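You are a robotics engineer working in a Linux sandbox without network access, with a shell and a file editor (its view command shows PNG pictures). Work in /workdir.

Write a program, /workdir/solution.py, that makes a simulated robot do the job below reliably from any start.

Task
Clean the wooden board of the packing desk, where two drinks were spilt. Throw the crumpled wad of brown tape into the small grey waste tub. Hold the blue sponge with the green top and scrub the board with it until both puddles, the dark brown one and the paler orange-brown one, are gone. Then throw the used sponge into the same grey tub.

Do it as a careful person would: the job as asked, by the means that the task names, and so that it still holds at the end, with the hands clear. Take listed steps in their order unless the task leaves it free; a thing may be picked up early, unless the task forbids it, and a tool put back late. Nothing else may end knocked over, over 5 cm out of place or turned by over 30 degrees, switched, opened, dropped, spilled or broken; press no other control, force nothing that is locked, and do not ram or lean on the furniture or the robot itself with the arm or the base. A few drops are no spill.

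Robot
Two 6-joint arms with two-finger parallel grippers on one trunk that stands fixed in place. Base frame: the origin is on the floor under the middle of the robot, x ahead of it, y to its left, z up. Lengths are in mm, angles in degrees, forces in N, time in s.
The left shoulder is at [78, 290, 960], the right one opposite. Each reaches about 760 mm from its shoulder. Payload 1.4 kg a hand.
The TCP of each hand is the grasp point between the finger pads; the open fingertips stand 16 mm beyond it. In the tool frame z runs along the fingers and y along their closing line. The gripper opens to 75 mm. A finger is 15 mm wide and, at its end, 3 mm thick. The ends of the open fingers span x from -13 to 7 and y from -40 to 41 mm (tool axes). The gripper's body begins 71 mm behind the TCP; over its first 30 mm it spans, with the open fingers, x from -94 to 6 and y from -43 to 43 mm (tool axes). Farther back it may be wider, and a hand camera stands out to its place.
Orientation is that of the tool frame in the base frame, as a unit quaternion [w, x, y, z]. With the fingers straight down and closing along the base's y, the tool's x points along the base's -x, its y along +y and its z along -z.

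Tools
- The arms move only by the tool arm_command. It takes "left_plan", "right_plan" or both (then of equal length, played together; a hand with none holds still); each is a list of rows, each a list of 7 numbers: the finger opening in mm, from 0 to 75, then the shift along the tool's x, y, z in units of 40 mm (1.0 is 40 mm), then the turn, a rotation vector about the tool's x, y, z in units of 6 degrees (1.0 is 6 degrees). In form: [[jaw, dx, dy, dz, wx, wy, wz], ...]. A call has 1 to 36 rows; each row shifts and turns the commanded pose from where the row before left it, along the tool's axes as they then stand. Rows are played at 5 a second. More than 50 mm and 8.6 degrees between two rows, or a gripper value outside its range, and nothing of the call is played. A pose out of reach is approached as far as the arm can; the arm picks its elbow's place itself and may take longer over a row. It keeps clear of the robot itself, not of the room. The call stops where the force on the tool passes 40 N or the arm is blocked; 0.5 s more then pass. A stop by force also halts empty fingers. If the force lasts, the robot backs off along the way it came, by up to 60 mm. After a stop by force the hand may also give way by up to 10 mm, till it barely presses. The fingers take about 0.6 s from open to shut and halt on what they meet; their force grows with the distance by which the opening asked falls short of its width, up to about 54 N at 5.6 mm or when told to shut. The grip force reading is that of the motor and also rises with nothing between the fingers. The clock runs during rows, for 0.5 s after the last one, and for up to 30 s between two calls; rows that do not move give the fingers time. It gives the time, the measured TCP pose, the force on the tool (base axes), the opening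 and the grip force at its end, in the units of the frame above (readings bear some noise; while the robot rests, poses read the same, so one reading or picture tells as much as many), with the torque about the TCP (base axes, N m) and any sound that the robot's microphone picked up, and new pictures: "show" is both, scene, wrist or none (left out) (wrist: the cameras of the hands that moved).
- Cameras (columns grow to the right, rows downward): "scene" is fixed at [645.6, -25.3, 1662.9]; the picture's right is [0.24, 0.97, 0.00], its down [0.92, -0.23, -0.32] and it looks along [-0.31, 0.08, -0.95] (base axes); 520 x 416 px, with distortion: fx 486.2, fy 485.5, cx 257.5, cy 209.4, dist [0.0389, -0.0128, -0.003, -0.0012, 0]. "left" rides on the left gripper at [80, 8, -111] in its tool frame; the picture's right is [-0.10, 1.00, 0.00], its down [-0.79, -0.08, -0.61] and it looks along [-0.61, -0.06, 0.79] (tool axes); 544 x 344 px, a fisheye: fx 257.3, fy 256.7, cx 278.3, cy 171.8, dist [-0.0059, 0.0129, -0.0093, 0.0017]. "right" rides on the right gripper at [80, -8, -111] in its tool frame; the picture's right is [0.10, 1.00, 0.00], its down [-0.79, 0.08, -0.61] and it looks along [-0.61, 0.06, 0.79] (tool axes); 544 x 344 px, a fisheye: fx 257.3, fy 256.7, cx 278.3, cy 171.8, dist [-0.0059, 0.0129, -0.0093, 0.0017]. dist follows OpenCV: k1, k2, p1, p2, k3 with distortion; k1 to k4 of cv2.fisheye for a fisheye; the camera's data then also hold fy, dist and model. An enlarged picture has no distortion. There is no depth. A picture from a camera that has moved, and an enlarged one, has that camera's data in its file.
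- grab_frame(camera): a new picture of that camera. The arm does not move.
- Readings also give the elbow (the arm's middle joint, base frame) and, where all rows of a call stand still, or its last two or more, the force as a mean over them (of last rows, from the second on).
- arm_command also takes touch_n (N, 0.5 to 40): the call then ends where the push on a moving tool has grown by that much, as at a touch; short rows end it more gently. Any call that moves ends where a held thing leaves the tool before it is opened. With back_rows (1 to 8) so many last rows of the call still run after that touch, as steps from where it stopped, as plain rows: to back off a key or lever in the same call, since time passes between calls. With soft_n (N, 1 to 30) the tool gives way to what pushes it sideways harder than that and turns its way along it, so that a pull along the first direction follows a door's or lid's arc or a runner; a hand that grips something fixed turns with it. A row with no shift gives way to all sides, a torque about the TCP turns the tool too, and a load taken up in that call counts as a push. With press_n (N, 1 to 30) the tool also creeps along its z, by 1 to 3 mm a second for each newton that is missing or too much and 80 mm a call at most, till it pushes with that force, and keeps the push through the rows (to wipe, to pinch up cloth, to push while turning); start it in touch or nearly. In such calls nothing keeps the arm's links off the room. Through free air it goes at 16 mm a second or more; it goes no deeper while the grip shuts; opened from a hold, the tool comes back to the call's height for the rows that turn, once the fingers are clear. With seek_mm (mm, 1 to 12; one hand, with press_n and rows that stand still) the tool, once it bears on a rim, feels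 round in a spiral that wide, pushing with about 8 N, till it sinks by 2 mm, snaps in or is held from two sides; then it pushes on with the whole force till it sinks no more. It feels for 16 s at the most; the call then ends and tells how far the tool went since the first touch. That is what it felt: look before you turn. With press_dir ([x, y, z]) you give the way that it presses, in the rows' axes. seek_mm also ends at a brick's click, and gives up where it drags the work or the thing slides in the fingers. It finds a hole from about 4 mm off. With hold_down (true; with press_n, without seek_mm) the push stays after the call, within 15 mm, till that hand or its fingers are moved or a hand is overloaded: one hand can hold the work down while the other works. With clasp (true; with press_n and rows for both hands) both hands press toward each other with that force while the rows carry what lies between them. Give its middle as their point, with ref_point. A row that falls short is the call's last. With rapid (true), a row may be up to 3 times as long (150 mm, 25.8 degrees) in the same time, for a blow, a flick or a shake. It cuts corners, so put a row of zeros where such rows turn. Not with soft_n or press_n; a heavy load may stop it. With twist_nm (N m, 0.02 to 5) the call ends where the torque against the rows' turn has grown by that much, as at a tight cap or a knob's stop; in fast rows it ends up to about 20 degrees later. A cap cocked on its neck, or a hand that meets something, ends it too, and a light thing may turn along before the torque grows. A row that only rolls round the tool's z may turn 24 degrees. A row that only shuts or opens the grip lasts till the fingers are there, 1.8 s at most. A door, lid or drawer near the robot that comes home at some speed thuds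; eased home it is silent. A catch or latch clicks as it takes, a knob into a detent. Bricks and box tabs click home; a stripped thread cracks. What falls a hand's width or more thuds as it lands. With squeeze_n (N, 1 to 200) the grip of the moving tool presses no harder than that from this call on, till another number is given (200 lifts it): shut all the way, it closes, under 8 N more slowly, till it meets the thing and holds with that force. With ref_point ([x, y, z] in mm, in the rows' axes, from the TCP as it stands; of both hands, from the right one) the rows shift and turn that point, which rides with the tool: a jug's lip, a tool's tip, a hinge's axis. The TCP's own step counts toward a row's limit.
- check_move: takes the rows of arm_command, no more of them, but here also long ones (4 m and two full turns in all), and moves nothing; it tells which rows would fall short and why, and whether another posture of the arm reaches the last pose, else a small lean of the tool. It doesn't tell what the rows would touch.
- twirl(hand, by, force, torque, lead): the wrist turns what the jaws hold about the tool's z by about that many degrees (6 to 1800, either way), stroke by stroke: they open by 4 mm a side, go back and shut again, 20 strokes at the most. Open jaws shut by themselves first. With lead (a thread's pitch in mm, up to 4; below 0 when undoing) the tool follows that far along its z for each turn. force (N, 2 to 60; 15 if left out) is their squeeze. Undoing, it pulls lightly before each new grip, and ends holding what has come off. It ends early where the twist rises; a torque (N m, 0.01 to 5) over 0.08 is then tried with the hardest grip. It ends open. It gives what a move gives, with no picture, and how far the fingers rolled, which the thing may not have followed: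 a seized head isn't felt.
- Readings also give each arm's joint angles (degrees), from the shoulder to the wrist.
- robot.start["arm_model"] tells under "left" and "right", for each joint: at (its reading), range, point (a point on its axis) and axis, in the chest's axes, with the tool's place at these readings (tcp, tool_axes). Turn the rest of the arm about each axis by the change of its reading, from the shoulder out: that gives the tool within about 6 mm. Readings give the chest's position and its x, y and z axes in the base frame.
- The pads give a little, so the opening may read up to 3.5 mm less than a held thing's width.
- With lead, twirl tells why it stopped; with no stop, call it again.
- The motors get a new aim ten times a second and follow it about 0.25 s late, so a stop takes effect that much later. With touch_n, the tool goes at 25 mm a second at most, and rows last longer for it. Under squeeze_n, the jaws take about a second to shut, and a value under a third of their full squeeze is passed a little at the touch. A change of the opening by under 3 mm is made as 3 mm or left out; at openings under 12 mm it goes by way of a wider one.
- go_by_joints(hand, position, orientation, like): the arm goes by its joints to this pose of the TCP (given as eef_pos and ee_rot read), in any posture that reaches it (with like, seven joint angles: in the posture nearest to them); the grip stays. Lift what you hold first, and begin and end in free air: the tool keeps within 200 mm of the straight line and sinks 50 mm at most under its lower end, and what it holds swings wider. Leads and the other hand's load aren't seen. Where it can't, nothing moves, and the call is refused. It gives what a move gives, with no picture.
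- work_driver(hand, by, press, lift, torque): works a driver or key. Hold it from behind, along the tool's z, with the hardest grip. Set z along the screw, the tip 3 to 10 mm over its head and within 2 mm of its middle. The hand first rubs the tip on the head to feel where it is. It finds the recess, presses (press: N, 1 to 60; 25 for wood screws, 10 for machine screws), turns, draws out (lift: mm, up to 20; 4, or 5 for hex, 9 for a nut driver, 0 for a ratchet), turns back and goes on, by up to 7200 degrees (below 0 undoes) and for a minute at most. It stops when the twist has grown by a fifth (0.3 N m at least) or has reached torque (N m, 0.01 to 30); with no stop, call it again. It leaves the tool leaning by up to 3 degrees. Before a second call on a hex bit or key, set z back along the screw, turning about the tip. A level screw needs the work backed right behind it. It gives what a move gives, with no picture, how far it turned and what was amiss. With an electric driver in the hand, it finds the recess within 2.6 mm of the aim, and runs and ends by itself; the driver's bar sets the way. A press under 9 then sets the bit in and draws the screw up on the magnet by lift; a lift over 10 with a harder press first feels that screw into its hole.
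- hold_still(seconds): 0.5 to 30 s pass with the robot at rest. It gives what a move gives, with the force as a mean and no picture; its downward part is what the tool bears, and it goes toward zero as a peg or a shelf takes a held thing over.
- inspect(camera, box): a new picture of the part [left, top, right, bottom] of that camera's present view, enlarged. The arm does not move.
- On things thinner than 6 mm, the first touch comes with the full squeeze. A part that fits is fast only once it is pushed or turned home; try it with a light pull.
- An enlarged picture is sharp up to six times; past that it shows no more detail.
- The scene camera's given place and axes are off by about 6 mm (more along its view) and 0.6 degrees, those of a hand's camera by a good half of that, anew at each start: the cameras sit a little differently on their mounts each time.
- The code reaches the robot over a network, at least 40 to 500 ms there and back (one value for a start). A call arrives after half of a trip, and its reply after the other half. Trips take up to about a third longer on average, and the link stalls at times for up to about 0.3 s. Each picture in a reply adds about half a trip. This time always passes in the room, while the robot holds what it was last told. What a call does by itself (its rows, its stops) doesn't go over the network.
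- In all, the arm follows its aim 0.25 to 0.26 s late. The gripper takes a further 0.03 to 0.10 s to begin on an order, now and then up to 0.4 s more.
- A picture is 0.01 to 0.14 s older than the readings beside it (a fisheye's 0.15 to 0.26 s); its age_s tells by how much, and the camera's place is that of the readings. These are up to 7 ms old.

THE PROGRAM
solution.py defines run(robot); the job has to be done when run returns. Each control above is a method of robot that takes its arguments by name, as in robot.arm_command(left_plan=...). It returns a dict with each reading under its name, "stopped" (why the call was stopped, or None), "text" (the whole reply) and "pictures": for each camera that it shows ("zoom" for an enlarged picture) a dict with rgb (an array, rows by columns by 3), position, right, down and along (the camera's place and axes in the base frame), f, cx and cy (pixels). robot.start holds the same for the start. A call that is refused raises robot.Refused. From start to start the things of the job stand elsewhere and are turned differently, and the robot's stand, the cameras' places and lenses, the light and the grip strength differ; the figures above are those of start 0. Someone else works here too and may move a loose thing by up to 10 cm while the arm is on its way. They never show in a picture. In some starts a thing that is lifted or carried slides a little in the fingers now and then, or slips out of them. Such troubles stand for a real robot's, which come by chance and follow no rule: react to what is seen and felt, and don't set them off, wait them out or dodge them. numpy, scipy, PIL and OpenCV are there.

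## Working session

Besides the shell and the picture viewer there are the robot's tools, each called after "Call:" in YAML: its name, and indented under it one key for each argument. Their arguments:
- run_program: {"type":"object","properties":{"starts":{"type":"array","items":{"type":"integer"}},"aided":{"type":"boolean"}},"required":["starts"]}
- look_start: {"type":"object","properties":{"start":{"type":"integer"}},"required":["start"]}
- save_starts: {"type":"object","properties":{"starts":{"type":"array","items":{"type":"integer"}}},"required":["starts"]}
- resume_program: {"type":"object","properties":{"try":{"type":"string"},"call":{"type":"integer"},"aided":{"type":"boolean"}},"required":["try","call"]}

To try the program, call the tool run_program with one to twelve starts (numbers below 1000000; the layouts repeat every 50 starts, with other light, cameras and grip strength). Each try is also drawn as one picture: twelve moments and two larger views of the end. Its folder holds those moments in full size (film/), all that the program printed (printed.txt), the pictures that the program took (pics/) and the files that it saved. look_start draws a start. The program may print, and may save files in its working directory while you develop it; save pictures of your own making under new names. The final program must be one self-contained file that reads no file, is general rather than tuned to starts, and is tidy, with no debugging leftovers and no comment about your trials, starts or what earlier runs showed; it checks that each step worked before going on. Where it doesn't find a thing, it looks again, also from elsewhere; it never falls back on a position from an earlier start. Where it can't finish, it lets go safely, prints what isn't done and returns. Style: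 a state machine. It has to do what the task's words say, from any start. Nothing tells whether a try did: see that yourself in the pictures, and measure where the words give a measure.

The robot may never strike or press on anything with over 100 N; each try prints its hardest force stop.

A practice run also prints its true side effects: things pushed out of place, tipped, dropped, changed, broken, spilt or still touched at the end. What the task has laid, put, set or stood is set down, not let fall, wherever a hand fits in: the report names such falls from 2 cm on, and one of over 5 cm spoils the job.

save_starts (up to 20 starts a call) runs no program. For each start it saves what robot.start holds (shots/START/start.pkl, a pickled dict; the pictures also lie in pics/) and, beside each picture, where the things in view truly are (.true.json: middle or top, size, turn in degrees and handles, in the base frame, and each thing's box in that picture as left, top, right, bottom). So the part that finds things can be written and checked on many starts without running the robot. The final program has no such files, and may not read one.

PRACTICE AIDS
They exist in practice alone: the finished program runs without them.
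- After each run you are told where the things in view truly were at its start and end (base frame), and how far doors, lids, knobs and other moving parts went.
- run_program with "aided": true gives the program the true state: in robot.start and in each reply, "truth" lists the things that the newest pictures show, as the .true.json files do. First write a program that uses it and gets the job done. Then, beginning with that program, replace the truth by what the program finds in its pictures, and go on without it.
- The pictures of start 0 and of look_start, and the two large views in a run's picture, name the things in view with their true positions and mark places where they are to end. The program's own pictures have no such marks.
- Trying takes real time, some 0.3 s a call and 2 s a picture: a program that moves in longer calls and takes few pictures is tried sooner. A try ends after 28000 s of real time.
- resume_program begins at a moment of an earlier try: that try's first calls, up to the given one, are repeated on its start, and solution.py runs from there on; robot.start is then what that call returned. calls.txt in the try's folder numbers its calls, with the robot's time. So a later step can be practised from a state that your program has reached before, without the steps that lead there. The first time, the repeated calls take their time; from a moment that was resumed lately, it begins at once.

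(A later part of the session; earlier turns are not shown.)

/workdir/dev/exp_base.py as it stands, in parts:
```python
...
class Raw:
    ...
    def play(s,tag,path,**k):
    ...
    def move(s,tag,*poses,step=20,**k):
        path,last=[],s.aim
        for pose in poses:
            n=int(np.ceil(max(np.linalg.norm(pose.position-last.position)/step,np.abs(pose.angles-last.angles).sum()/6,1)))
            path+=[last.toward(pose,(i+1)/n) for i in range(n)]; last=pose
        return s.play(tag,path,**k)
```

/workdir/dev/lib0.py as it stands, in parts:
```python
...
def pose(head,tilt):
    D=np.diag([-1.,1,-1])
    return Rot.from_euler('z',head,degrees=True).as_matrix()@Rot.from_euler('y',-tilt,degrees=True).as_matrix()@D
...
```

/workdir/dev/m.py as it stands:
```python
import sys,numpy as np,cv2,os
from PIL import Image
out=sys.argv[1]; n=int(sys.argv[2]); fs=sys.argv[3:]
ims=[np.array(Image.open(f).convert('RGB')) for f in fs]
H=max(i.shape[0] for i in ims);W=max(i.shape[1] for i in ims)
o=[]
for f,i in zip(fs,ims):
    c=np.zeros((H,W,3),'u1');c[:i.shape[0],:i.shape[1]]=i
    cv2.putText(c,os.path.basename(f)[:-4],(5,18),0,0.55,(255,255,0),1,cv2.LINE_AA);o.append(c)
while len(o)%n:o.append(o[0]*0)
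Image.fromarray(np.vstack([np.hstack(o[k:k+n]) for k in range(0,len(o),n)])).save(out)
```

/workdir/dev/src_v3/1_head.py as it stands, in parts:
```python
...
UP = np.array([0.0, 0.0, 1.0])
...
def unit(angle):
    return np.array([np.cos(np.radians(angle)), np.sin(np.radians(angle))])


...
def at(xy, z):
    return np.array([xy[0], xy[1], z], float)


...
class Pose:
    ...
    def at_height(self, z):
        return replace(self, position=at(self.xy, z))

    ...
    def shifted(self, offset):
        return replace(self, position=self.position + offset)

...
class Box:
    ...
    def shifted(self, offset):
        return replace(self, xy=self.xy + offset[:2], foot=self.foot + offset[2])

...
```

```bash
cd /workdir; sed -n 66,76p runs/022_start22/calls.txt | cut -c1-500; cat dev/exp_base.py; cat dev/exp2.py; ls runs/022_start22/pics | sed -n 30,50p
```

```text
66 102.5 s arm_command
67 103.8 s arm_command
68 105.1 s arm_command
69 106.2 s arm_command
70 107.1 s arm_command
71 108.0 s arm_command
72 109.2 s arm_command
73 111.4 s hold_still
74 113.5 s arm_command
75 115.8 s arm_command
76 116.0 s grab_frame

np.set_printoptions(precision=1,suppress=True,linewidth=200)
class Raw:
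    def __init__(s, robot, side='right'):
        s.robot=robot; s.side=side; s.rep=robot.start; s.pose=s.P(robot.start); s.aim=s.pose; s.jaw=0
    def P(s,r):
        w,x,y,z=r[s.side+'_ee_rot'];return Pose.of(r[s.side+'_eef_pos'],Rotation.from_quat([x,y,z,w]).as_matrix())
    def play(s,tag,path,**k):
        for f in range(0,len(path),36):
            rows=[]
            for pose in path[f:f+36]:
                axes=s.aim.axes
                turn=Rotation.from_matrix(axes.T@pose.axes).as_rotvec(degrees=True)
                rows.append([float(v) for v in (s.jaw,*(axes.T@(pose.position-s.aim.position))/40,*turn/6)]); s.aim=pose
            r=s.robot.arm_command(**{s.side+'_plan':rows},**k); s.pose=s.P(r); s.rep=r
        if tag: print(tag,'aim',s.aim.position,'d',s.pose.position-s.aim.position,'da',s.pose.angles-s.aim.angles,'z',round(s.pose.z,1),'F',r[s.side+'_force'],r[s.side+'_moment'],'w',r[s.side+'_grip_width'],r['stopped'] or '')
        return r
    def move(s,tag,*poses,step=20,**k):
        path,last=[],s.aim
        for pose in poses:
            n=int(np.ceil(max(np.linalg.norm(pose.position-last.position)/step,np.abs(pose.angles-last.angles).sum()/6,1)))
            path+=[last.toward(pose,(i+1)/n) for i in range(n)]; last=pose
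        return s.play(tag,path,**k)
import pickle
def rows_for(start, path, jaw=75):
    rows=[]; last=start
    for pose in path:
        axes=last.axes
        turn=Rotation.from_matrix(axes.T@pose.axes).as_rotvec(degrees=True)
        rows.append([float(v) for v in (jaw,*(axes.T@(pose.position-last.position))/40,*turn/6)]); last=pose
    return rows
def run(robot):
    L=Raw(robot,'left'); R=Raw(robot,'right')
    L.move('park',Pose(np.array([300.0, 160.0, 1020.0]), -25, 18),Pose(np.array([300.0, 390.0, 1030.0]), 20, 18),step=45)
    rng=np.random.default_rng(0); out=[]
    for k in range(3):
        p=Pose(np.array([300.+20*k,0,775]),50,45)
        r=robot.check_move(right_plan=rows_for(R.aim,[p.over((450,0)).at_height(865),p.at_height(865),p]))
        print({k:v for k,v in r.items() if k!='pictures'})
    for k in range(500):
        h=rng.uniform(-40,140); t=rng.uniform(0,60); z=rng.choice([775,820,865]); b=rng.uniform(-10,80)
        base=np.array([60.,-300])
        radii=np.arange(460,159,-10)
        path=[Pose(at(base+r*unit(b),z),h,t) for r in radii]
        r=robot.check_move(right_plan=rows_for(R.aim,[path[0].at_height(900)]+path))
        out.append((h,t,z,b,r['text']))
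    pickle.dump((robot.start['arm_model'],out),open('probe.pkl','wb'))
    for o in out[:6]: print(o)
052_zoom.png
055_right.json
055_right.png
057_right.json
057_right.png
068_right.json
068_right.png
073_scene.json
073_scene.png
074_zoom.json
074_zoom.png
077_scene.json
077_scene.png
078_zoom.json
078_zoom.png
085_right.json
085_right.png
091_scene.json
091_scene.png
092_zoom.json
092_zoom.png
```

```bash
cd /workdir; cat > dev/exp3.py <<'E'
def run(robot):
    R=Raw(robot,'right')
    R.aim=replace(R.pose,tilt=39.4)
    h=at(unit(R.aim.heading),0)
    for k in range(7):
        R.move('fwd',R.aim.shifted(9*h),show='wrist' if k%3==0 else 'none')
    for k in range(10):
        R.move('back',R.aim.shifted(-9*h))
    R.move('fast',R.aim.shifted(66*h),step=22)
    R.move('fast',R.aim.shifted(-66*h),step=22)
E
cat src/1_head.py dev/exp_base.py dev/exp3.py > solution.py
```

```text
(no output)
```

Call:
resume_program:
  try: "runs/022_start22"
  call: 71
  aided: true

```text
start 22: the program ran to its end; ended at 126 s after 19 calls; force stops 1, the hardest at 40 N; side effects: sponge is still touched; picture: runs/023_start22/film.png
truly, at the start (base frame, mm): tape wad middle [490.0, 10.0, 760.0], turned 165.0 degrees; desk waste tub middle [587.0, 35.0, 780.0], turned 45.0 degrees; sponge middle [451.0, 194.0, 766.0]; near dust flap of the y-series carton middle [313.0, 419.0, 867.0], turned to 142.0 degrees (shut 0.0, open 150.0); y-series carton tuck flap middle [436.0, 452.0, 957.0], turned to 18.0 degrees (shut 4.0, open 90.0); y-series carton lid middle [437.0, 451.0, 904.0], turned to 100.0 degrees (shut 0.0, open 175.0); lot k pouch middle [493.0, 385.0, 772.0]; lot k pouch middle [492.0, 384.0, 763.0]; lot k pouch middle [490.0, 382.0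, 754.0]; protective film middle [597.0, 278.0, 756.0], its own corners [[516.0, 239.0, 756.0], [568.0, 194.0, 756.0], [672.0, 313.0, 756.0], [620.0, 358.0, 756.0]], 100% lying open; filmed phone screen middle [594.0, 276.0, 754.0], turned -41.0 degrees; tuck-top y-series carton middle [396.0, 495.0, 801.0], turned -47.0 degrees; bare phone screen middle [655.0, 210.0, 754.0], turned -48.0 degrees; silicone work mat middle [668.0, 216.0, 751.0], turned -44.0 degrees
truly, at the end (base frame, mm): tape wad middle [568.0, 36.0, 764.0], turned -171.0 degrees; desk waste tub middle [593.0, 27.0, 780.0], turned 49.0 degrees; sponge middle [353.0, 22.0, 767.0]; near dust flap of the y-series carton middle [313.0, 419.0, 867.0], turned to 142.0 degrees (shut 0.0, open 150.0); y-series carton tuck flap middle [436.0, 452.0, 957.0], turned to 18.0 degrees (shut 4.0, open 90.0); y-series carton lid middle [437.0, 451.0, 904.0], turned to 100.0 degrees (shut 0.0, open 175.0); tuck-top y-series carton middle [396.0, 495.0, 801.0], turned -47.0 degrees; far dust flap of the y-series carton middle [478.0, 573.0, 867.0], turned to 142.0 degrees (shut 0.0, open 150.0); ink pad middle [247.0, 559.0, 756.0], turned -45.0 degrees; lot k pouch middle [493.0, 385.0, 772.0]; lot k pouch middle [492.0, 384.0, 763.0]; lot k pouch middle [490.0, 382.0, 754.0]; rubber stamp middle [311.0, 622.0, 789.0], turned -45.0 degrees; filmed phone screen middle [594.0, 276.0, 754.0], turned -41.0 degrees; protective film middle [597.0, 278.0, 756.0], its own corners [[516.0, 239.0, 756.0], [568.0, 194.0, 756.0], [672.0, 313.0, 756.0], [620.0, 358.0, 756.0]], 100% lying open; bare phone screen middle [655.0, 210.0, 754.0], turned -48.0 degrees
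truly, parts that move: near dust flap of the y-series carton turns from 0 (shut) to 150 (open) degrees: 142 at the start, 142 to 142 on the way, 142 at the end; y-series carton tuck flap turns from 4 (shut) to 90 (open) degrees: 18 at the start, 18 to 18 on the way, 18 at the end; y-series carton lid turns from 0 (shut) to 175 (open) degrees: 100 at the start, 100 to 100 on the way, 100 at the end; far dust flap of the y-series carton turns from 0 (shut) to 150 (open) degrees: 142 at the start, 142 to 142 on the way, 142 at the end
] d [-4.5 -4.2 -1.3] da [ 0.1  1.5 -0.5] z 778.1 F [-8.8, -8.4, 13.6] [-0.12, -0.01, -0.03] w 35.1 
fwd aim [375.7  63.1 779.4] d [-9.7 -7.2 -1.3] da [ 0.5  0.1 -0.9] z 778.1 F [-11.1, -10.8, 15.8] [-0.09, 0.06, 0.02] w 35.1 
fwd aim [383.2  68.1 779.4] d [-14.4 -10.4  -1.8] da [ 0.8 -1.2 -1.1] z 777.6 F [-12.4, -11.0, 18.1] [-0.08, 0.15, 0.02] w 34.9 
fwd aim [390.6  73.2 779.4] d [-20.2 -13.8   2.4] da [ 1.2 -2.3 -1.3] z 781.8 F [-1.6, -0.9, 3.2] [-0.07, 0.08, 0.05] w 34.9 stopped in row 1 (right hand): the force on the tool passed its limit at 40 N (the readings are from after the stop); the commanded pose is now the measured one
fwd aim [398.1  78.2 779.4] d [-20.5 -13.2   4.9] da [ 1.1 -1.4 -1.2] z 784.3 F [-4.6, -4.7, 3.7] [0.01, -0.1, -0.03] w 34.9 
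fwd aim [405.5  83.2 779.4] d [-20.  -11.8   5.7] da [ 1.  -1.2 -1.2] z 785.1 F [-5.3, -4.4, 3.7] [0.05, -0.04, -0.05] w 34.9 
fwd aim [413.   88.3 779.4] d [-20.5 -11.4   5.7] da [ 0.9 -1.2 -1.3] z 785.1 F [-4.4, -4.6, 4.2] [0.01, -0.07, -0.07] w 34.9 
back aim [405.5  83.2 779.4] d [-13.9  -6.5   5. ] da [ 1.  -0.4 -1.1] z 784.4 F [2.3, 2.5, 1.8] [-0.1, -0.02, -0.03] w 34.9 
back aim [398.1  78.2 779.4] d [-9.1 -3.1  6.6] da [ 1.   1.  -0.6] z 786.0 F [2.8, 4.3, 0.0] [-0.05, 0.0, 0.0] w 34.9 
back aim [390.6  73.2 779.4] d [-8.4 -3.2  7.2] da [ 1.1  1.2 -0.5] z 786.6 F [3.7, 4.3, -0.2] [-0.03, 0.0, -0.01] w 34.9 
back aim [383.2  68.1 779.4] d [-7.3 -2.8  7.5] da [ 0.9  1.2 -0.4] z 786.9 F [6.3, 6.1, -1.4] [-0.05, 0.04, 0.02] w 34.9 
back aim [375.7  63.1 779.4] d [-7.9 -3.2  7.1] da [ 0.8  1.1 -0.5] z 786.5 F [4.4, 3.6, -0.4] [-0.01, 0.05, 0.09] w 34.9 
back aim [368.3  58.  779.4] d [-8.6 -3.7  7. ] da [ 1.   0.9 -0.4] z 786.4 F [3.7, 3.2, -0.4] [-0.03, 0.01, 0.07] w 34.9 
back aim [360.8  53.  779.4] d [-8.3 -3.4  7.3] da [ 0.9  0.9 -0.6] z 786.7 F [6.0, 4.6, -1.8] [-0.03, 0.03, 0.11] w 34.9 
back aim [353.3  48.  779.4] d [-8.6 -3.9  6.9] da [ 1.   0.9 -0.4] z 786.3 F [3.3, 2.2, 0.4] [-0.07, 0.04, 0.06] w 34.9 
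back aim [345.9  42.9 779.4] d [-10.5  -5.2   7. ] da [ 1.   0.4 -0.6] z 786.4 F [3.2, 3.0, -1.2] [-0.02, 0.03, 0.06] w 34.9 
back aim [338.4  37.9 779.4] d [-9.7 -5.   6.9] da [ 1.   0.4 -0.6] z 786.3 F [3.8, 3.0, -0.1] [-0.06, 0.0, 0.04] w 34.9 
fast aim [393.1  74.8 779.4] d [-19.4 -11.    6.9] da [ 1. -1. -1.] z 786.3 F [-4.4, -4.4, 3.7] [0.03, -0.09, -0.05] w 34.9 
fast aim [338.4  37.9 779.4] d [-9.8 -6.1  7.1] da [ 1.   0.3 -0.5] z 786.5 F [4.2, 3.8, -0.9] [-0.02, 0.03, 0.04] w 34.9
```

```bash
cd /workdir; head -3 runs/023_start22/printed.txt; ls runs/023_start22/pics; python3 dev/m.py view/a.png 2 runs/022_start22/pics/057_right.png runs/022_start22/pics/068_right.png runs/022_start22/pics/085_right.png $(ls runs/023_start22/pics/*right.png | tail -3)
```

```text
fwd aim [368.3  58.  779.4] d [-4.5 -4.2 -1.3] da [ 0.1  1.5 -0.5] z 778.1 F [-8.8, -8.4, 13.6] [-0.12, -0.01, -0.03] w 35.1 
fwd aim [375.7  63.1 779.4] d [-9.7 -7.2 -1.3] da [ 0.5  0.1 -0.9] z 778.1 F [-11.1, -10.8, 15.8] [-0.09, 0.06, 0.02] w 35.1 
fwd aim [383.2  68.1 779.4] d [-14.4 -10.4  -1.8] da [ 0.8 -1.2 -1.1] z 777.6 F [-12.4, -11.0, 18.1] [-0.08, 0.15, 0.02] w 34.9 
090_right.json
090_right.png
091_right.json
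091_right.png
095_right.json
095_right.png
098_right.json
098_right.png
```

View /workdir/view/a.png

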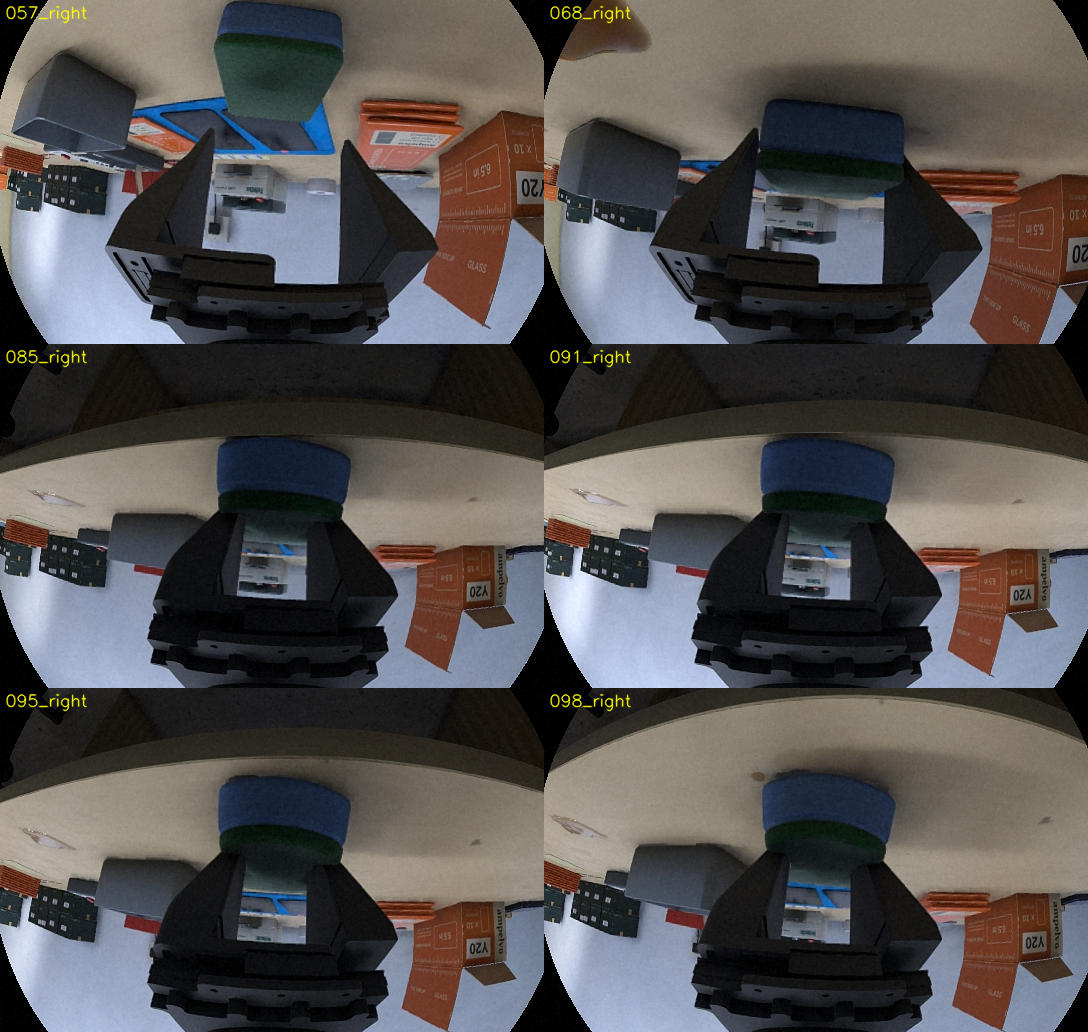

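```bash
cd /workdir; for s in 0 6 24 3; do echo == $s; awk '/STATE take_sponge/{f=1} f' runs/022_start$s/log.txt | grep -E ' td |felt|gripped|rubbed| down ' | sed -E 's/T:(wad|tub)\[[^]]*\]//g' | cut -c1-200 | tail -32; done
```

```text
== 0
   td [392.  204.6 773.3] 6.49 3.19 [-0.7  0.2  5.6]
   td [392.1 205.  772.6] 10.49 3.19 [-4.6  0.8 10.5]
#71 t116 p16 felt -9.94 Pose([392.1 204.7 792.5] [-17.7  25.    0.4]) |l [392.1 205.  772.6] [-18.   25.2   0.5] w74.8 F[-4.6  0.8 10.5] T:sponge[402. 207. 766.]
#72 t118 p16 down |l [386.1 206.5 784. ] [-18.1  23.9   0.4] w75.0 F[-0.4  0.3 -2.1] T:sponge[402. 207. 766.]
#74 t124 p17 gripped |l [389.9 205.2 789.3] [-17.9  25.    0.4] w30.9 F[-0.2  0.3  0.3] T:sponge[405. 207. 768.]
   td [395.  201.7 794.7] 3.36 4.06 [-0.9  1.5  2.3]
   td [396.5 201.9 788.6] 6.96 4.06 [-0.7  1.3  3.3]
   td [397.2 202.2 784.5] 8.96 4.06 [-1.  2.  5.]
   td [397.6 202.2 782.4] 10.96 4.06 [-1.1  1.   6.9]
   td [407.9 216.6 766.5] 8.48 9.18 [-2.9 -0.9  1.3]
   td [408.8 217.5 760.8] 11.48 9.18 [-1.7 -2.1  2.9]
   td [409.4 218.5 760.6] 16.98 9.18 [-2.2 -2.1  4.1]
#101 t167 p23 felt -2.34 Pose([407.4 215.7 772.9] [60.3 45.  -1.7]) |r [409.4 218.5 760.6] [60.  46.  -1.9] w74.8 F[-2.2 -2.1  4.1] T:sponge[400. 230. 766.]
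#102 t169 p23 down |r [406.4 212.6 766.4] [60.1 44.2 -1.9] w75.0 F[ 0.9  1.  -1. ] T:sponge[400. 230. 766.]
#104 t174 p24 gripped |r [408.  214.5 772.7] [60.5 44.8 -1.6] w33.8 F[-0.8 -0.6 -0.9] T:sponge[403. 230. 768.]
   td [367.4  28.3 778.4] 6.00 6.80 [-0.3 -1.1  1.7]
   td [369.7  31.5 767.1] 12.50 6.80 [-2.7 -3.5  6.8]
   td [373.6  34.2 763.1] 19.80 6.80 [-3.1 -2.4 10.1]
   td [374.6  35.1 761.9] 22.60 6.80 [-4.1 -5.7 10.2]
#117 t187 p28 down [380.9  64.9] Pose([381.   36.5 772.7] [33.7 44.8 -1.6]) 12 [63.  83.2] |r [374.6  35.1 761.9] [33.9 42.6 -1.1] w33.0 F[-4.1 -5.7 10.2] T:sponge[376.  47. 766.]
#120 t198 p29 rubbed 22.90 |r [393.8  29.8 762.2] [31.5 44.8 -3. ] w33.0 F[4.5 0.1 3.4] T:sponge[399.  39. 766.]
#122 t208 p29 rubbed 24.40 |r [381.3  56.2 763.7] [34.7 46.2  1.3] w32.8 F[3.  4.6 0.5] T:sponge[382.  72. 767.]
#124 t218 p29 rubbed 22.60 |r [393.6  29.9 761.9] [31.6 44.9 -3. ] w33.0 F[ 2.7 -1.3  5.3] T:sponge[399.  39. 766.]
#126 t228 p29 rubbed 24.30 |r [380.6  56.4 763.6] [35.  46.4  1.5] w32.8 F[2.7 5.3 0.3] T:sponge[381.  73. 767.]
   td [ 596.7 -158.7  770.9] 10.10 8.70 [-0.4  0.5  2.2]
   td [ 600.4 -158.1  765.7] 20.50 8.70 [-3.4  0.1  4.9]
   td [ 601.5 -157.1  762.9] 22.90 8.70 [-6.  -0.8  6.2]
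#136 t241 p31 down [ 602.1 -123.5] Pose([ 605.7 -148.5  772.7] [48.  44.8 -1.6]) 12 [72.4 70.4] |r [ 601.5 -157.1  762.9] [48.1 41.6 -2.2] w32.8 F[-6.  -0.8  6.2] T:sponge[ 603. -148.  766.]
#139 t252 p32 rubbed 23.90 |r [ 621.3 -160.7  763.9] [47.6 44.7 -5.3] w32.6 F[10.5 -0.3 -1.1] T:sponge[ 627. -154.  767.]
#141 t263 p32 rubbed 23.10 |r [ 612.8 -140.3  763.1] [49.6 45.3 -3.1] w32.8 F[7.1 2.9 1.3] T:sponge[ 616. -127.  767.]
#143 t273 p32 rubbed 23.90 |r [ 622.5 -160.5  763.9] [47.6 44.8 -5.7] w32.6 F[8.2 0.  0.5] T:sponge[ 628. -154.  767.]
#145 t284 p32 rubbed 23.30 |r [ 611.  -138.7  763.3] [49.6 45.3 -2.9] w32.8 F[6.9 4.4 1. ] T:sponge[ 614. -125.  767.]
== 6
   td [447.3 208.1 773.8] 10.71 8.21 [-4.8 -5.6  2.4]
   td [447.4 207.8 767.9] 10.31 8.21 [-1.7 -0.9  1.8]
   td [447.3 208.5 766.9] 15.21 8.21 [-4.6 -4.1  4. ]
#43 t74 p12 felt -2.96 Pose([447.  207.2 779.9] [49.5 45.  -0.8]) |r [447.3 208.5 766.9] [49.4 46.  -1. ] w74.5 F[-4.6 -4.1  4. ] T:sponge[452. 213. 766.]
#44 t76 p12 down |r [444.1 203.  769.3] [49.5 43.9 -1. ] w74.8 F[-1.3 -2.  -1.8] T:sponge[452. 213. 766.]
#46 t82 p13 gripped |r [446.1 205.7 777.1] [49.5 44.5 -1. ] w34.2 F[-0.7 -0.8 -0.5] T:sponge[454. 214. 768.]
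   td [409.1  -3.3 782.9] 5.40 6.80 [-0.6 -1.   4.2]
   td [411.8  -1.2 771. ] 11.90 6.80 [-1.3 -0.2  5. ]
   td [414.8   1.9 766.2] 19.00 6.80 [-3.6 -2.8  9.5]
   td [416.3   2.9 764.3] 21.90 6.80 [-8.1 -6.  11.5]
#55 t94 p15 down [413.2  24.1] Pose([422.3   5.6 777.1] [42.5 44.5 -1. ]) 12 [79.6 81.7] |r [416.3   2.9 764.3] [42.5 42.4 -1. ] w34.5 F[-8.1 -6.  11.5] T:sponge[423.  11. 766.]
#58 t105 p16 rubbed 24.20 |r [441.9   3.  766.6] [40.9 46.4 -3. ] w34.5 F[6.2 0.9 2. ] T:sponge[454.   8. 766.]
#60 t116 p16 rubbed 24.70 |r [423.6  24.  767.1] [44.1 46.4  0.8] w34.2 F[3.  4.9 1.7] T:sponge[431.  36. 767.]
#62 t126 p16 rubbed 24.70 |r [439.2   3.9 767.1] [41.1 46.  -2.9] w34.2 F[5.5 0.5 1.5] T:sponge[452.   9. 766.]
#64 t137 p16 rubbed 25.10 |r [422.9  23.9 767.5] [44.2 46.5  0.8] w34.2 F[2.7 5.7 0.3] T:sponge[431.  36. 767.]
   td [ 623.8 -136.4  779. ] 11.70 9.20 [2.6 1.5 1.8]
   td [ 626.  -137.7  772.9] 20.10 9.20 [-7.8 -3.   4.8]
   td [ 626.4 -136.4  771. ] 24.30 9.20 [-12.6  -5.8   5.8]
#76 t151 p20 down [ 639.4 -164. ] Pose([ 636.1 -149.   777.1] [-36.8  44.5  -1. ]) 9 [32.3 52.8] |r [ 626.4 -136.4  771. ] [-36.7  40.7  -0.1] w34.5 F[-12.6  -5.8   5.8] T:sponge[ 636. -148.  766.]
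#78 t159 p21 rubbed 25.80 |r [ 637.  -139.5  772.5] [-37.   42.    1.9] w34.2 F[-2.1 -2.2  4.8] T:sponge[ 649. -153.  767.]
#79 t167 p21 rubbed 23.60 |r [ 634.5 -132.3  770.3] [-36.7  42.4   1.4] w34.5 F[10.4  5.   3. ] T:sponge[ 645. -142.  766.]
#80 t174 p21 rubbed 25.40 |r [ 637.7 -138.9  772.1] [-37.1  42.1   2.1] w34.2 F[-9.4 -4.7  5.2] T:sponge[ 650. -152.  767.]
#81 t182 p21 rubbed 23.60 |r [ 635.1 -133.   770.3] [-36.8  42.3   1.3] w34.5 F[8.  5.6 4.5] T:sponge[ 646. -143.  766.]
   td [ 620.3 -149.9  777.8] 13.40 7.20 [-1.  -0.2  2.8]
   td [ 621.9 -149.8  773.8] 20.20 7.20 [-1.3 -0.9  5.5]
   td [ 622.2 -149.9  772. ] 22.40 7.20 [-6.9 -1.5  6.3]
#96 t207 p25 down [ 624.3 -191.7] Pose([ 631.2 -166.5  777.1] [-39.1  44.5  -1. ]) 12 [56.  64.1] |r [ 622.2 -149.9  772. ] [-38.6  39.9   0.2] w34.5 F[-6.9 -1.5  6.3] T:sponge[ 632. -160.  767.]
#99 t217 p26 rubbed 22.70 |r [ 632.9 -160.2  772.3] [-39.9  42.2   1.2] w34.2 F[-6.5 -4.   3.4] T:sponge[ 645. -175.  767.]
#101 t226 p26 rubbed 21.50 |r [ 639.  -151.8  771.1] [-39.4  42.5   3. ] w34.2 F[9.3 3.6 2.4] T:sponge[ 652. -165.  766.]
#103 t235 p26 rubbed 23.10 |r [ 633.2 -159.9  772.7] [-39.8  42.    1.1] w34.2 F[-5.7 -4.   3.8] T:sponge[ 646. -175.  767.]
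#105 t244 p26 rubbed 22.10 |r [ 638.8 -153.2  771.7] [-39.5  42.6   3.1] w34.2 F[11.6  4.3  3. ] T:sponge[ 652. -167.  766.]
== 24
   td [593.5 127.8 773.3] 20.91 13.31 [-3.6  2.5  6.1]
#43 t79 p10 felt -3.07 Pose([591.7 128.5 786.4] [-94.9  40.   12.8]) |l [593.5 127.8 773.3] [-94.6  40.9  13.6] w75.0 F[-3.6  2.5  6.1] T:sponge[594. 121. 766.]
#44 t81 p10 down |l [585.8 129.6 778.7] [-94.6  40.6  11.7] w75.0 F[-0.1  0.6 -2.7] T:sponge[591. 121. 766.]
#46 t88 p11 gripped |l [589.7 129.2 789.2] [-94.8  40.   12.5] w19.8 F[1.9 0.6 0.5] T:sponge[598. 121. 770.]
   td [427.9 159.  798.9] 7.07 5.47 [ 0.6 -0.2  2.6]
   td [430.1 158.3 793.5] 9.07 5.47 [ 3.6 -1.9  2.4]
   td [431.2 157.4 790.1] 11.07 5.47 [-1.   0.3  3.5]
   td [432.2 157.2 788.1] 12.47 5.47 [0.1 0.2 4.2]
   td [399.4 188.8 778.2] 5.86 6.86 [1.  1.3 0.7]
   td [399.4 189.3 774.2] 10.86 6.86 [-2.4 -2.4  3. ]
   td [399.5 189.2 773.8] 14.46 6.86 [-2.2 -3.1  4.6]
#72 t135 p17 felt -3.99 Pose([400.6 188.9 787.8] [46.3 45.   1.6]) |r [399.5 189.2 773.8] [46.3 45.4  1.5] w75.0 F[-2.2 -3.1  4.6] T:sponge[412. 190. 766.]
#73 t137 p17 down |r [396.7 185.2 778.8] [46.3 44.   1.3] w75.0 F[ 0.9  2.3 -3.3] T:sponge[412. 190. 766.]
#75 t143 p18 gripped |r [398.1 186.1 783.3] [46.2 44.4  1.3] w36.6 F[-0.1  0.4 -1.3] T:sponge[413. 191. 768.]
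   td [435.4  33.3 789.4] 5.10 4.50 [-1.3 -0.3  2. ]
   td [436.9  35.5 778.8] 10.90 4.50 [0.1 0.9 3.7]
   td [439.   36.9 774.7] 17.40 4.50 [-3.8 -2.7  5.3]
   td [439.8  37.8 773.4] 20.20 4.50 [-4.  -2.8  7.6]
#88 t156 p22 down [477.5  60.7] Pose([447.   43.  783.3] [40.9 44.4  1.3]) 12 [78.3 81.7] |r [439.8  37.8 773.4] [40.9 41.3  1.3] w35.4 F[-4.  -2.8  7.6] T:sponge[453.  42. 766.]
#91 t168 p23 rubbed 21.50 |r [463.9  37.2 774.7] [39.3 45.3 -0.5] w35.4 F[6.7 3.3 0.8] T:sponge[483.  39. 766.]
#93 t179 p23 rubbed 22.20 |r [448.   57.1 775.4] [42.1 45.6  2.9] w35.4 F[3.8 5.4 1.7] T:sponge[462.  65. 766.]
#95 t189 p23 rubbed 21.20 |r [464.5  37.5 774.4] [39.3 45.4 -0.5] w35.4 F[6.  1.7 1.1] T:sponge[483.  39. 766.]
#97 t200 p23 rubbed 22.30 |r [447.3  57.5 775.5] [42.1 45.7  2.9] w35.4 F[2.9 4.1 0.4] T:sponge[462.  66. 766.]
   td [ 655.3 -156.6  789.9] 9.50 8.10 [0.2 0.4 2. ]
   td [ 656.4 -156.6  780.2] 15.40 8.10 [-4.5 -0.7  3.5]
   td [ 658.2 -155.1  776.9] 21.80 8.10 [2.8 0.5 3.9]
   td [ 659.  -155.9  775.8] 24.00 8.10 [1.2 0.5 4.4]
#108 t216 p25 down [ 701.3 -126.9] Pose([ 665.9 -144.2  783.3] [45.1 44.4  1.3]) 12 [48. 70.] |r [ 659.  -155.9  775.8] [44.9 40.7  0.4] w35.4 F[1.2 0.5 4.4] T:sponge[ 669. -144.  767.]
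#111 t227 p26 rubbed 18.00 |r [ 669.6 -163.6  769.8] [44.4 42.1 -0.8] w35.4 F[12.7  0.   2. ] T:sponge[ 686. -155.  766.]
#113 t236 p26 rubbed 20.00 |r [ 667.2 -142.4  771.8] [46.3 43.5  0. ] w35.4 F[13.4  4.7  1.5] T:sponge[ 682. -126.  766.]
#115 t246 p26 rubbed 18.90 |r [ 671.  -163.4  770.7] [44.6 42.4 -0.7] w35.4 F[13.1 -0.2  2.6] T:sponge[ 687. -154.  766.]
#117 t256 p26 rubbed 19.80 |r [ 667.2 -142.   771.6] [46.2 43.3  0. ] w35.4 F[10.3  2.9  0.8] T:sponge[ 682. -126.  766.]
== 3
   td [411.2 187.7 780.5] 9.07 4.27 [-2.   1.3  4.3]
   td [411.6 188.2 777.9] 10.67 4.27 [0.9 0.2 6.4]
   td [410.  210.7 781.3] 7.98 8.88 [-0.9  0.4  1.5]
   td [409.8 210.6 776.9] 12.48 8.88 [-2.4 -3.   4.1]
   td [410.6 210.9 777. ] 16.98 8.88 [0.1 0.9 2.3]
#70 t130 p17 felt -2.32 Pose([409.2 208.8 789.3] [55.6 45.   2. ]) |r [410.6 210.9 777. ] [55.8 45.8  1.7] w74.8 F[0.1 0.9 2.3] T:sponge[419. 211. 766.]
#71 t132 p17 down |r [406.4 204.5 778.5] [55.7 43.7  1.7] w74.8 F[-0.3 -1.2 -2.1] T:sponge[419. 211. 766.]
#73 t138 p18 gripped |r [407.7 206.9 786.7] [55.6 44.3  1.8] w34.1 F[ 1.5  1.6 -0.5] T:sponge[421. 212. 768.]
   td [334.8  80.4 786.3] 4.00 4.30 [0.1 0.1 2.6]
   td [337.6  81.9 777.5] 12.50 4.30 [-1.6 -1.7  7.3]
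   td [338.4  83.4 775.3] 19.10 4.30 [-3.6 -3.   9.3]
#85 t151 p22 down [345.7  83.3] Pose([347.9  85.  786.7] [23.3 44.3  1.8]) 10 [29.2 71.4] |r [338.4  83.4 775.3] [23.4 41.   2.6] w34.3 F[-3.6 -3.   9.3] T:sponge[356.  80. 766.]
#88 t162 p23 rubbed 19.00 |r [346.   85.1 775.2] [22.7 42.6  3.1] w34.3 F[-2.1 -4.3  7.2] T:sponge[366.  81. 766.]
#90 t172 p23 rubbed 18.80 |r [347.7  94.6 775. ] [22.9 44.3  3.4] w34.3 F[0.3 4.9 3.9] T:sponge[367.  92. 766.]
#92 t182 p23 rubbed 19.40 |r [347.2  85.5 775.6] [22.6 43.1  3.2] w32.9 F[-2.3 -6.4  7.2] T:sponge[368.  81. 766.]
#94 t192 p23 rubbed 19.60 |r [348.3  96.6 775.8] [22.8 44.6  3.1] w32.9 F[0.7 2.8 2.3] T:sponge[368.  94. 766.]
   td [ 547.8 -102.7  784.1] 6.40 6.50 [3.4 2.  0.7]
   td [ 551.3 -101.5  777.5] 16.90 6.50 [-3.8 -1.1  5.3]
   td [ 553.2 -100.9  774.7] 20.70 6.50 [-4.3 -0.5  8.2]
#104 t207 p25 down [ 570.6 -106.5] Pose([559.2 -96.9 786.7] [20.8 44.3  1.8]) 12 [69.1 84.4] |r [ 553.2 -100.9  774.7] [20.7 41.7  1.8] w32.9 F[-4.3 -0.5  8.2] T:sponge[566. -99. 766.]
#107 t218 p26 rubbed 22.40 |r [ 572.2 -108.4  776.4] [19.4 45.   0.2] w32.9 F[ 7.4 -0.8  1.9] T:sponge[ 590. -110.  766.]
#109 t229 p26 rubbed 23.50 |r [565.8 -82.7 777.5] [22.3 45.8  3.6] w32.8 F[7.8 5.5 0.3] T:sponge[581. -76. 767.]
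#111 t240 p26 rubbed 22.00 |r [ 575.5 -110.6  776. ] [19.1 45.   0.1] w32.9 F[ 6.3 -0.2  2.4] T:sponge[ 593. -113.  766.]
#113 t251 p26 rubbed 23.40 |r [566.3 -82.2 777.4] [22.3 45.6  3.4] w32.8 F[4.7 4.5 1. ] T:sponge[581. -76. 767.]
   td [332.3 115.7 786.3] 5.00 5.40 [-1.2 -1.   1.8]
   td [334.  117.7 779.9] 16.00 5.40 [-0.6 -1.6  5.5]
   td [335.8 119.1 777. ] 19.50 5.40 [-2.1 -3.   8.3]
#130 t272 p32 down [342.5 112.9] Pose([344.6 121.9 786.7] [25.6 44.3  1.8]) 11 [28.1 59.5] |r [335.8 119.1 777. ] [25.7 40.8  2.7] w32.9 F[-2.1 -3.   8.3] T:sponge[354. 116. 766.]
#133 t282 p33 rubbed 20.20 |r [342.8 120.9 777.7] [25.1 42.6  3.1] w32.9 F[-0.4 -3.7  5.8] T:sponge[364. 117. 766.]
#135 t292 p33 rubbed 18.60 |r [344.1 131.  776.1] [25.  44.1  3. ] w32.9 F[1.5 4.  3.5] T:sponge[364. 129. 766.]
#137 t302 p33 rubbed 21.00 |r [342.7 123.4 778.5] [25.  42.6  3.2] w32.8 F[-1.  -3.1  6.5] T:sponge[364. 120. 767.]
#139 t311 p33 rubbed 19.40 |r [344.5 131.3 776.9] [25.3 44.   3.2] w32.9 F[2.2 5.5 3.3] T:sponge[364. 129. 766.]
```

```bash
cd /workdir; cat > dev/exp3.py <<'E'
def run(robot):
    R=Raw(robot,'right')
    R.jaw=34
    R.play('narrow',[R.aim]*2,show='wrist')
    for k in range(4):
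        R.move('down',R.aim.shifted(-2.5*UP))
    R.play('look',[R.aim],show='wrist')
    R.jaw=0
    R.play('shut',[R.aim]*2,squeeze_n=15,show='wrist')
    for t in robot.hold_still(seconds=0.5).get('truth') or []: pass
    for k in range(4):
        r=R.move('up',R.aim.shifted(30*UP),step=15,show='wrist')
        print([t['centre'] for t in r['truth'] if t['name']=='tape wad'])
E
cat src/1_head.py dev/exp_base.py dev/exp3.py > solution.py
```

```text
(no output)
```

Call:
resume_program:
  try: "runs/022_start0"
  call: 21
  aided: true

```text
start 0: the program ran to its end; ended at 44 s after 12 calls; force stops 0; side effects: tape wad is still touched; picture: runs/024_start0/film.png
truly, at the start (base frame, mm): tape wad middle [454.0, -75.0, 760.0], turned 140.0 degrees; desk waste tub middle [542.0, -17.0, 780.0], turned -50.0 degrees; sponge middle [402.0, 207.0, 766.0]; near dust flap of the y-series carton middle [312.0, 419.0, 867.0], turned to 142.0 degrees (shut 0.0, open 150.0); y-series carton tuck flap middle [436.0, 452.0, 957.0], turned to 18.0 degrees (shut 4.0, open 90.0); y-series carton lid middle [437.0, 451.0, 904.0], turned to 100.0 degrees (shut 0.0, open 175.0); lot k pouch middle [493.0, 385.0, 772.0]; lot k pouch middle [492.0, 384.0, 763.0]; lot k pouch middle [490.0, 382.0, 754.0]; protective film middle [597.0, 278.0, 756.0], its own corners [[516.0, 239.0, 756.0], [568.0, 194.0, 756.0], [672.0, 313.0, 756.0], [619.0, 358.0, 756.0]], 100% lying open; filmed phone screen middle [594.0, 276.0, 754.0], turned -41.0 degrees; tuck-top y-series carton middle [396.0, 495.0, 801.0], turned -47.0 degrees; bare phone screen middle [655.0, 210.0, 754.0], turned -48.0 degrees; silicone work mat middle [668.0, 216.0, 751.0], turned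 -44.0 degrees
truly, at the end (base frame, mm): tape wad middle [447.0, -80.0, 866.0], turned 130.0 degrees; desk waste tub middle [535.0, 68.0, 780.0], turned -49.0 degrees; sponge middle [402.0, 207.0, 766.0]; near dust flap of the y-series carton middle [312.0, 419.0, 867.0], turned to 142.0 degrees (shut 0.0, open 150.0); y-series carton tuck flap middle [436.0, 452.0, 957.0], turned to 18.0 degrees (shut 4.0, open 90.0); y-series carton lid middle [437.0, 451.0, 904.0], turned to 100.0 degrees (shut 0.0, open 175.0); tuck-top y-series carton middle [396.0, 495.0, 801.0], turned -47.0 degrees; far dust flap of the y-series carton middle [478.0, 573.0, 867.0], turned to 142.0 degrees (shut 0.0, open 150.0); lot k pouch middle [493.0, 385.0, 772.0]; ink pad middle [247.0, 559.0, 756.0], turned -45.0 degrees; lot k pouch middle [492.0, 384.0, 763.0]; lot k pouch middle [490.0, 382.0, 754.0]; rubber stamp middle [311.0, 622.0, 789.0], turned -45.0 degrees; bare phone screen middle [655.0, 210.0, 754.0], turned -48.0 degrees; lot h pouch middle [735.0, 144.0, 756.0]; silicone work mat middle [668.0, 216.0, 751.0], turned -44.0 degrees
truly, parts that move: near dust flap of the y-series carton turns from 0 (shut) to 150 (open) degrees: 142 at the start, 142 to 142 on the way, 142 at the end; y-series carton tuck flap turns from 4 (shut) to 90 (open) degrees: 18 at the start, 18 to 18 on the way, 18 at the end; y-series carton lid turns from 0 (shut) to 175 (open) degrees: 100 at the start, 100 to 100 on the way, 100 at the end; far dust flap of the y-series carton turns from 0 (shut) to 150 (open) degrees: 142 at the start, 142 to 142 on the way, 142 at the end
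narrow aim [448.7 -84.2 768.9] d [ 0.1 -0.1 -0.5] da [0.  0.1 0.2] z 768.4 F [1.0, -0.2, 1.9] [-0.05, 0.05, 0.03] w 33.8 
down aim [448.7 -84.2 766.4] d [0.5 0.1 0.7] da [0.  0.1 0.1] z 767.1 F [-1.2, 0.2, 1.9] [-0.03, 0.01, 0.02] w 33.8 
down aim [448.7 -84.2 763.9] d [ 0.5  0.6 -0.2] da [0.  0.1 0.1] z 763.7 F [0.5, 1.2, 0.7] [-0.1, 0.05, 0.02] w 33.8 
down aim [448.7 -84.2 761.4] d [0.7 0.3 0.9] da [0.  0.1 0.1] z 762.3 F [-0.1, 0.1, 2.9] [-0.03, 0.03, 0.0] w 33.8 
down aim [448.7 -84.2 758.9] d [-0.5  0.3  0.4] da [0.  0.1 0.1] z 759.3 F [-0.3, -0.4, 3.5] [-0.05, 0.04, 0.02] w 33.8 
look aim [448.7 -84.2 758.9] d [-0.2 -0.4  0.5] da [0.  0.1 0.1] z 759.4 F [-0.6, 1.0, 1.5] [-0.08, 0.0, -0.03] w 33.8 
shut aim [448.7 -84.2 758.9] d [-1.4 -1.2 -1.8] da [ 0.2 -0.1 -0.3] z 757.1 F [-1.3, 0.6, 2.4] [0.06, -0.04, -0.06] w 24.1 
up aim [448.7 -84.2 788.9] d [ -5.7  -3.4 -11.5] da [ 0.3 -0.4 -1.2] z 777.4 F [-0.6, 0.2, -2.3] [0.03, -0.06, 0.03] w 24.1 
[[445.0, -82.0, 779.0]]
up aim [448.7 -84.2 818.9] d [ -3.3  -2.5 -13. ] da [ 0.1 -0.3 -1.2] z 805.9 F [0.0, 0.7, -2.1] [-0.03, -0.1, -0.01] w 24.1 
[[447.0, -81.0, 808.0]]
up aim [448.7 -84.2 848.9] d [ -3.9  -3.2 -14. ] da [ 0.1 -0.4 -1.3] z 834.9 F [-4.2, -2.5, -2.6] [0.04, -0.13, -0.01] w 24.1 
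[[446.0, -81.0, 837.0]]
up aim [448.7 -84.2 878.9] d [ -2.9  -2.3 -14.5] da [ 0.2 -0.4 -1.3] z 864.4 F [-1.1, -0.9, -2.3] [-0.02, -0.08, 0.02] w 24.1 
[[447.0, -80.0, 866.0]]
```

```bash
cd /workdir; ls runs/024_start0/pics/*right.png; python3 - <<'E'
from PIL import Image
import glob
fs=sorted(glob.glob('runs/024_start0/pics/*right.png'))[:6]
W=Image.new('RGB',(3*520,2*480))
for k,f in enumerate(fs):
    im=Image.open(f).crop((150,0,410,240)).resize((520,480),Image.LANCZOS).point(lambda v:int(255*(v/255)**0.7))
    W.paste(im,((k%3)*520,(k//3)*480))
W.save('view/a.png')
E
```

```text
runs/024_start0/pics/028_right.png
runs/024_start0/pics/034_right.png
runs/024_start0/pics/035_right.png
runs/024_start0/pics/038_right.png
runs/024_start0/pics/039_right.png
runs/024_start0/pics/040_right.png
runs/024_start0/pics/041_right.png
```

View /workdir/view/a.png

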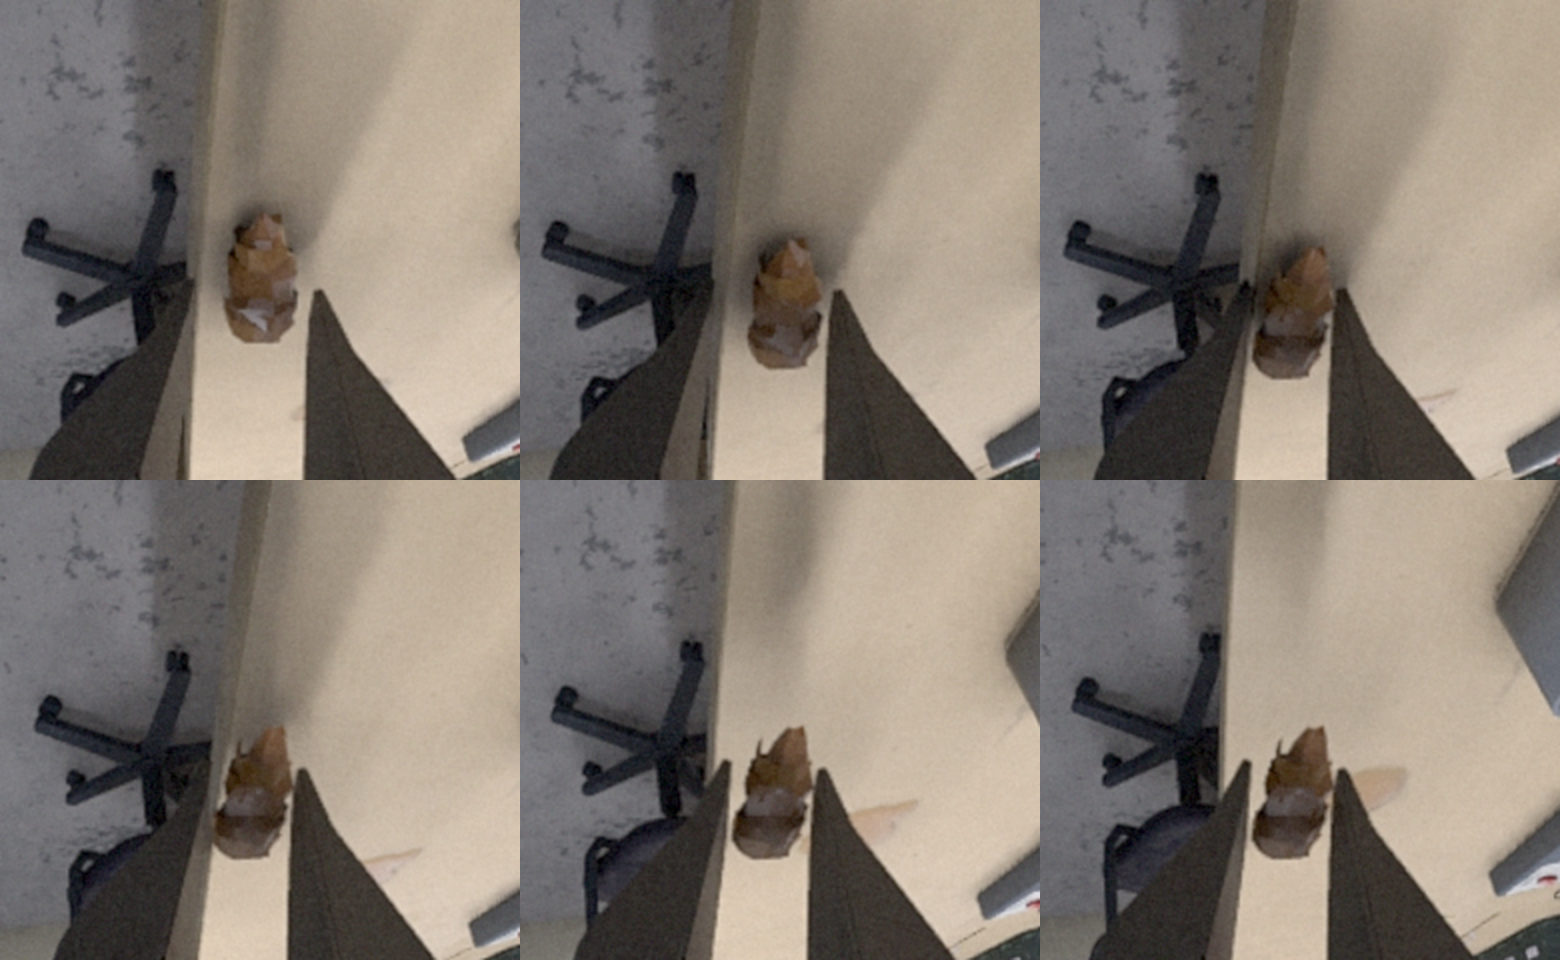

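```bash
cd /workdir; cat > dev/exp3.py <<'E'
def run(robot):
    R=Raw(robot,'right')
    R.jaw=75
    z0=R.pose.z
    R.aim=R.pose.shifted(-15.9*UP)
    R.move('up',R.aim.at_height(z0+45),step=10)
    for k in range(4):
        if R.pose.z-(z0+17)>1: R.move('sink',R.aim.shifted((z0+17-R.pose.z)*UP),step=8)
    R.play('look',[R.aim],show='wrist')
    R.jaw=0
    R.play('shut',[R.aim]*2,squeeze_n=15,show='wrist')
    R.move('up',R.aim.shifted(40*UP),step=10,show='wrist')
    R.move('dn',R.aim.shifted(-30*UP),step=10)
    for k in range(12):
        r=R.move('down',R.aim.shifted(-4*UP),show='wrist' if k%4==3 else 'none')
    print(z0)
E
cat src/1_head.py dev/exp_base.py dev/exp3.py > solution.py
```

```text
(no output)
```

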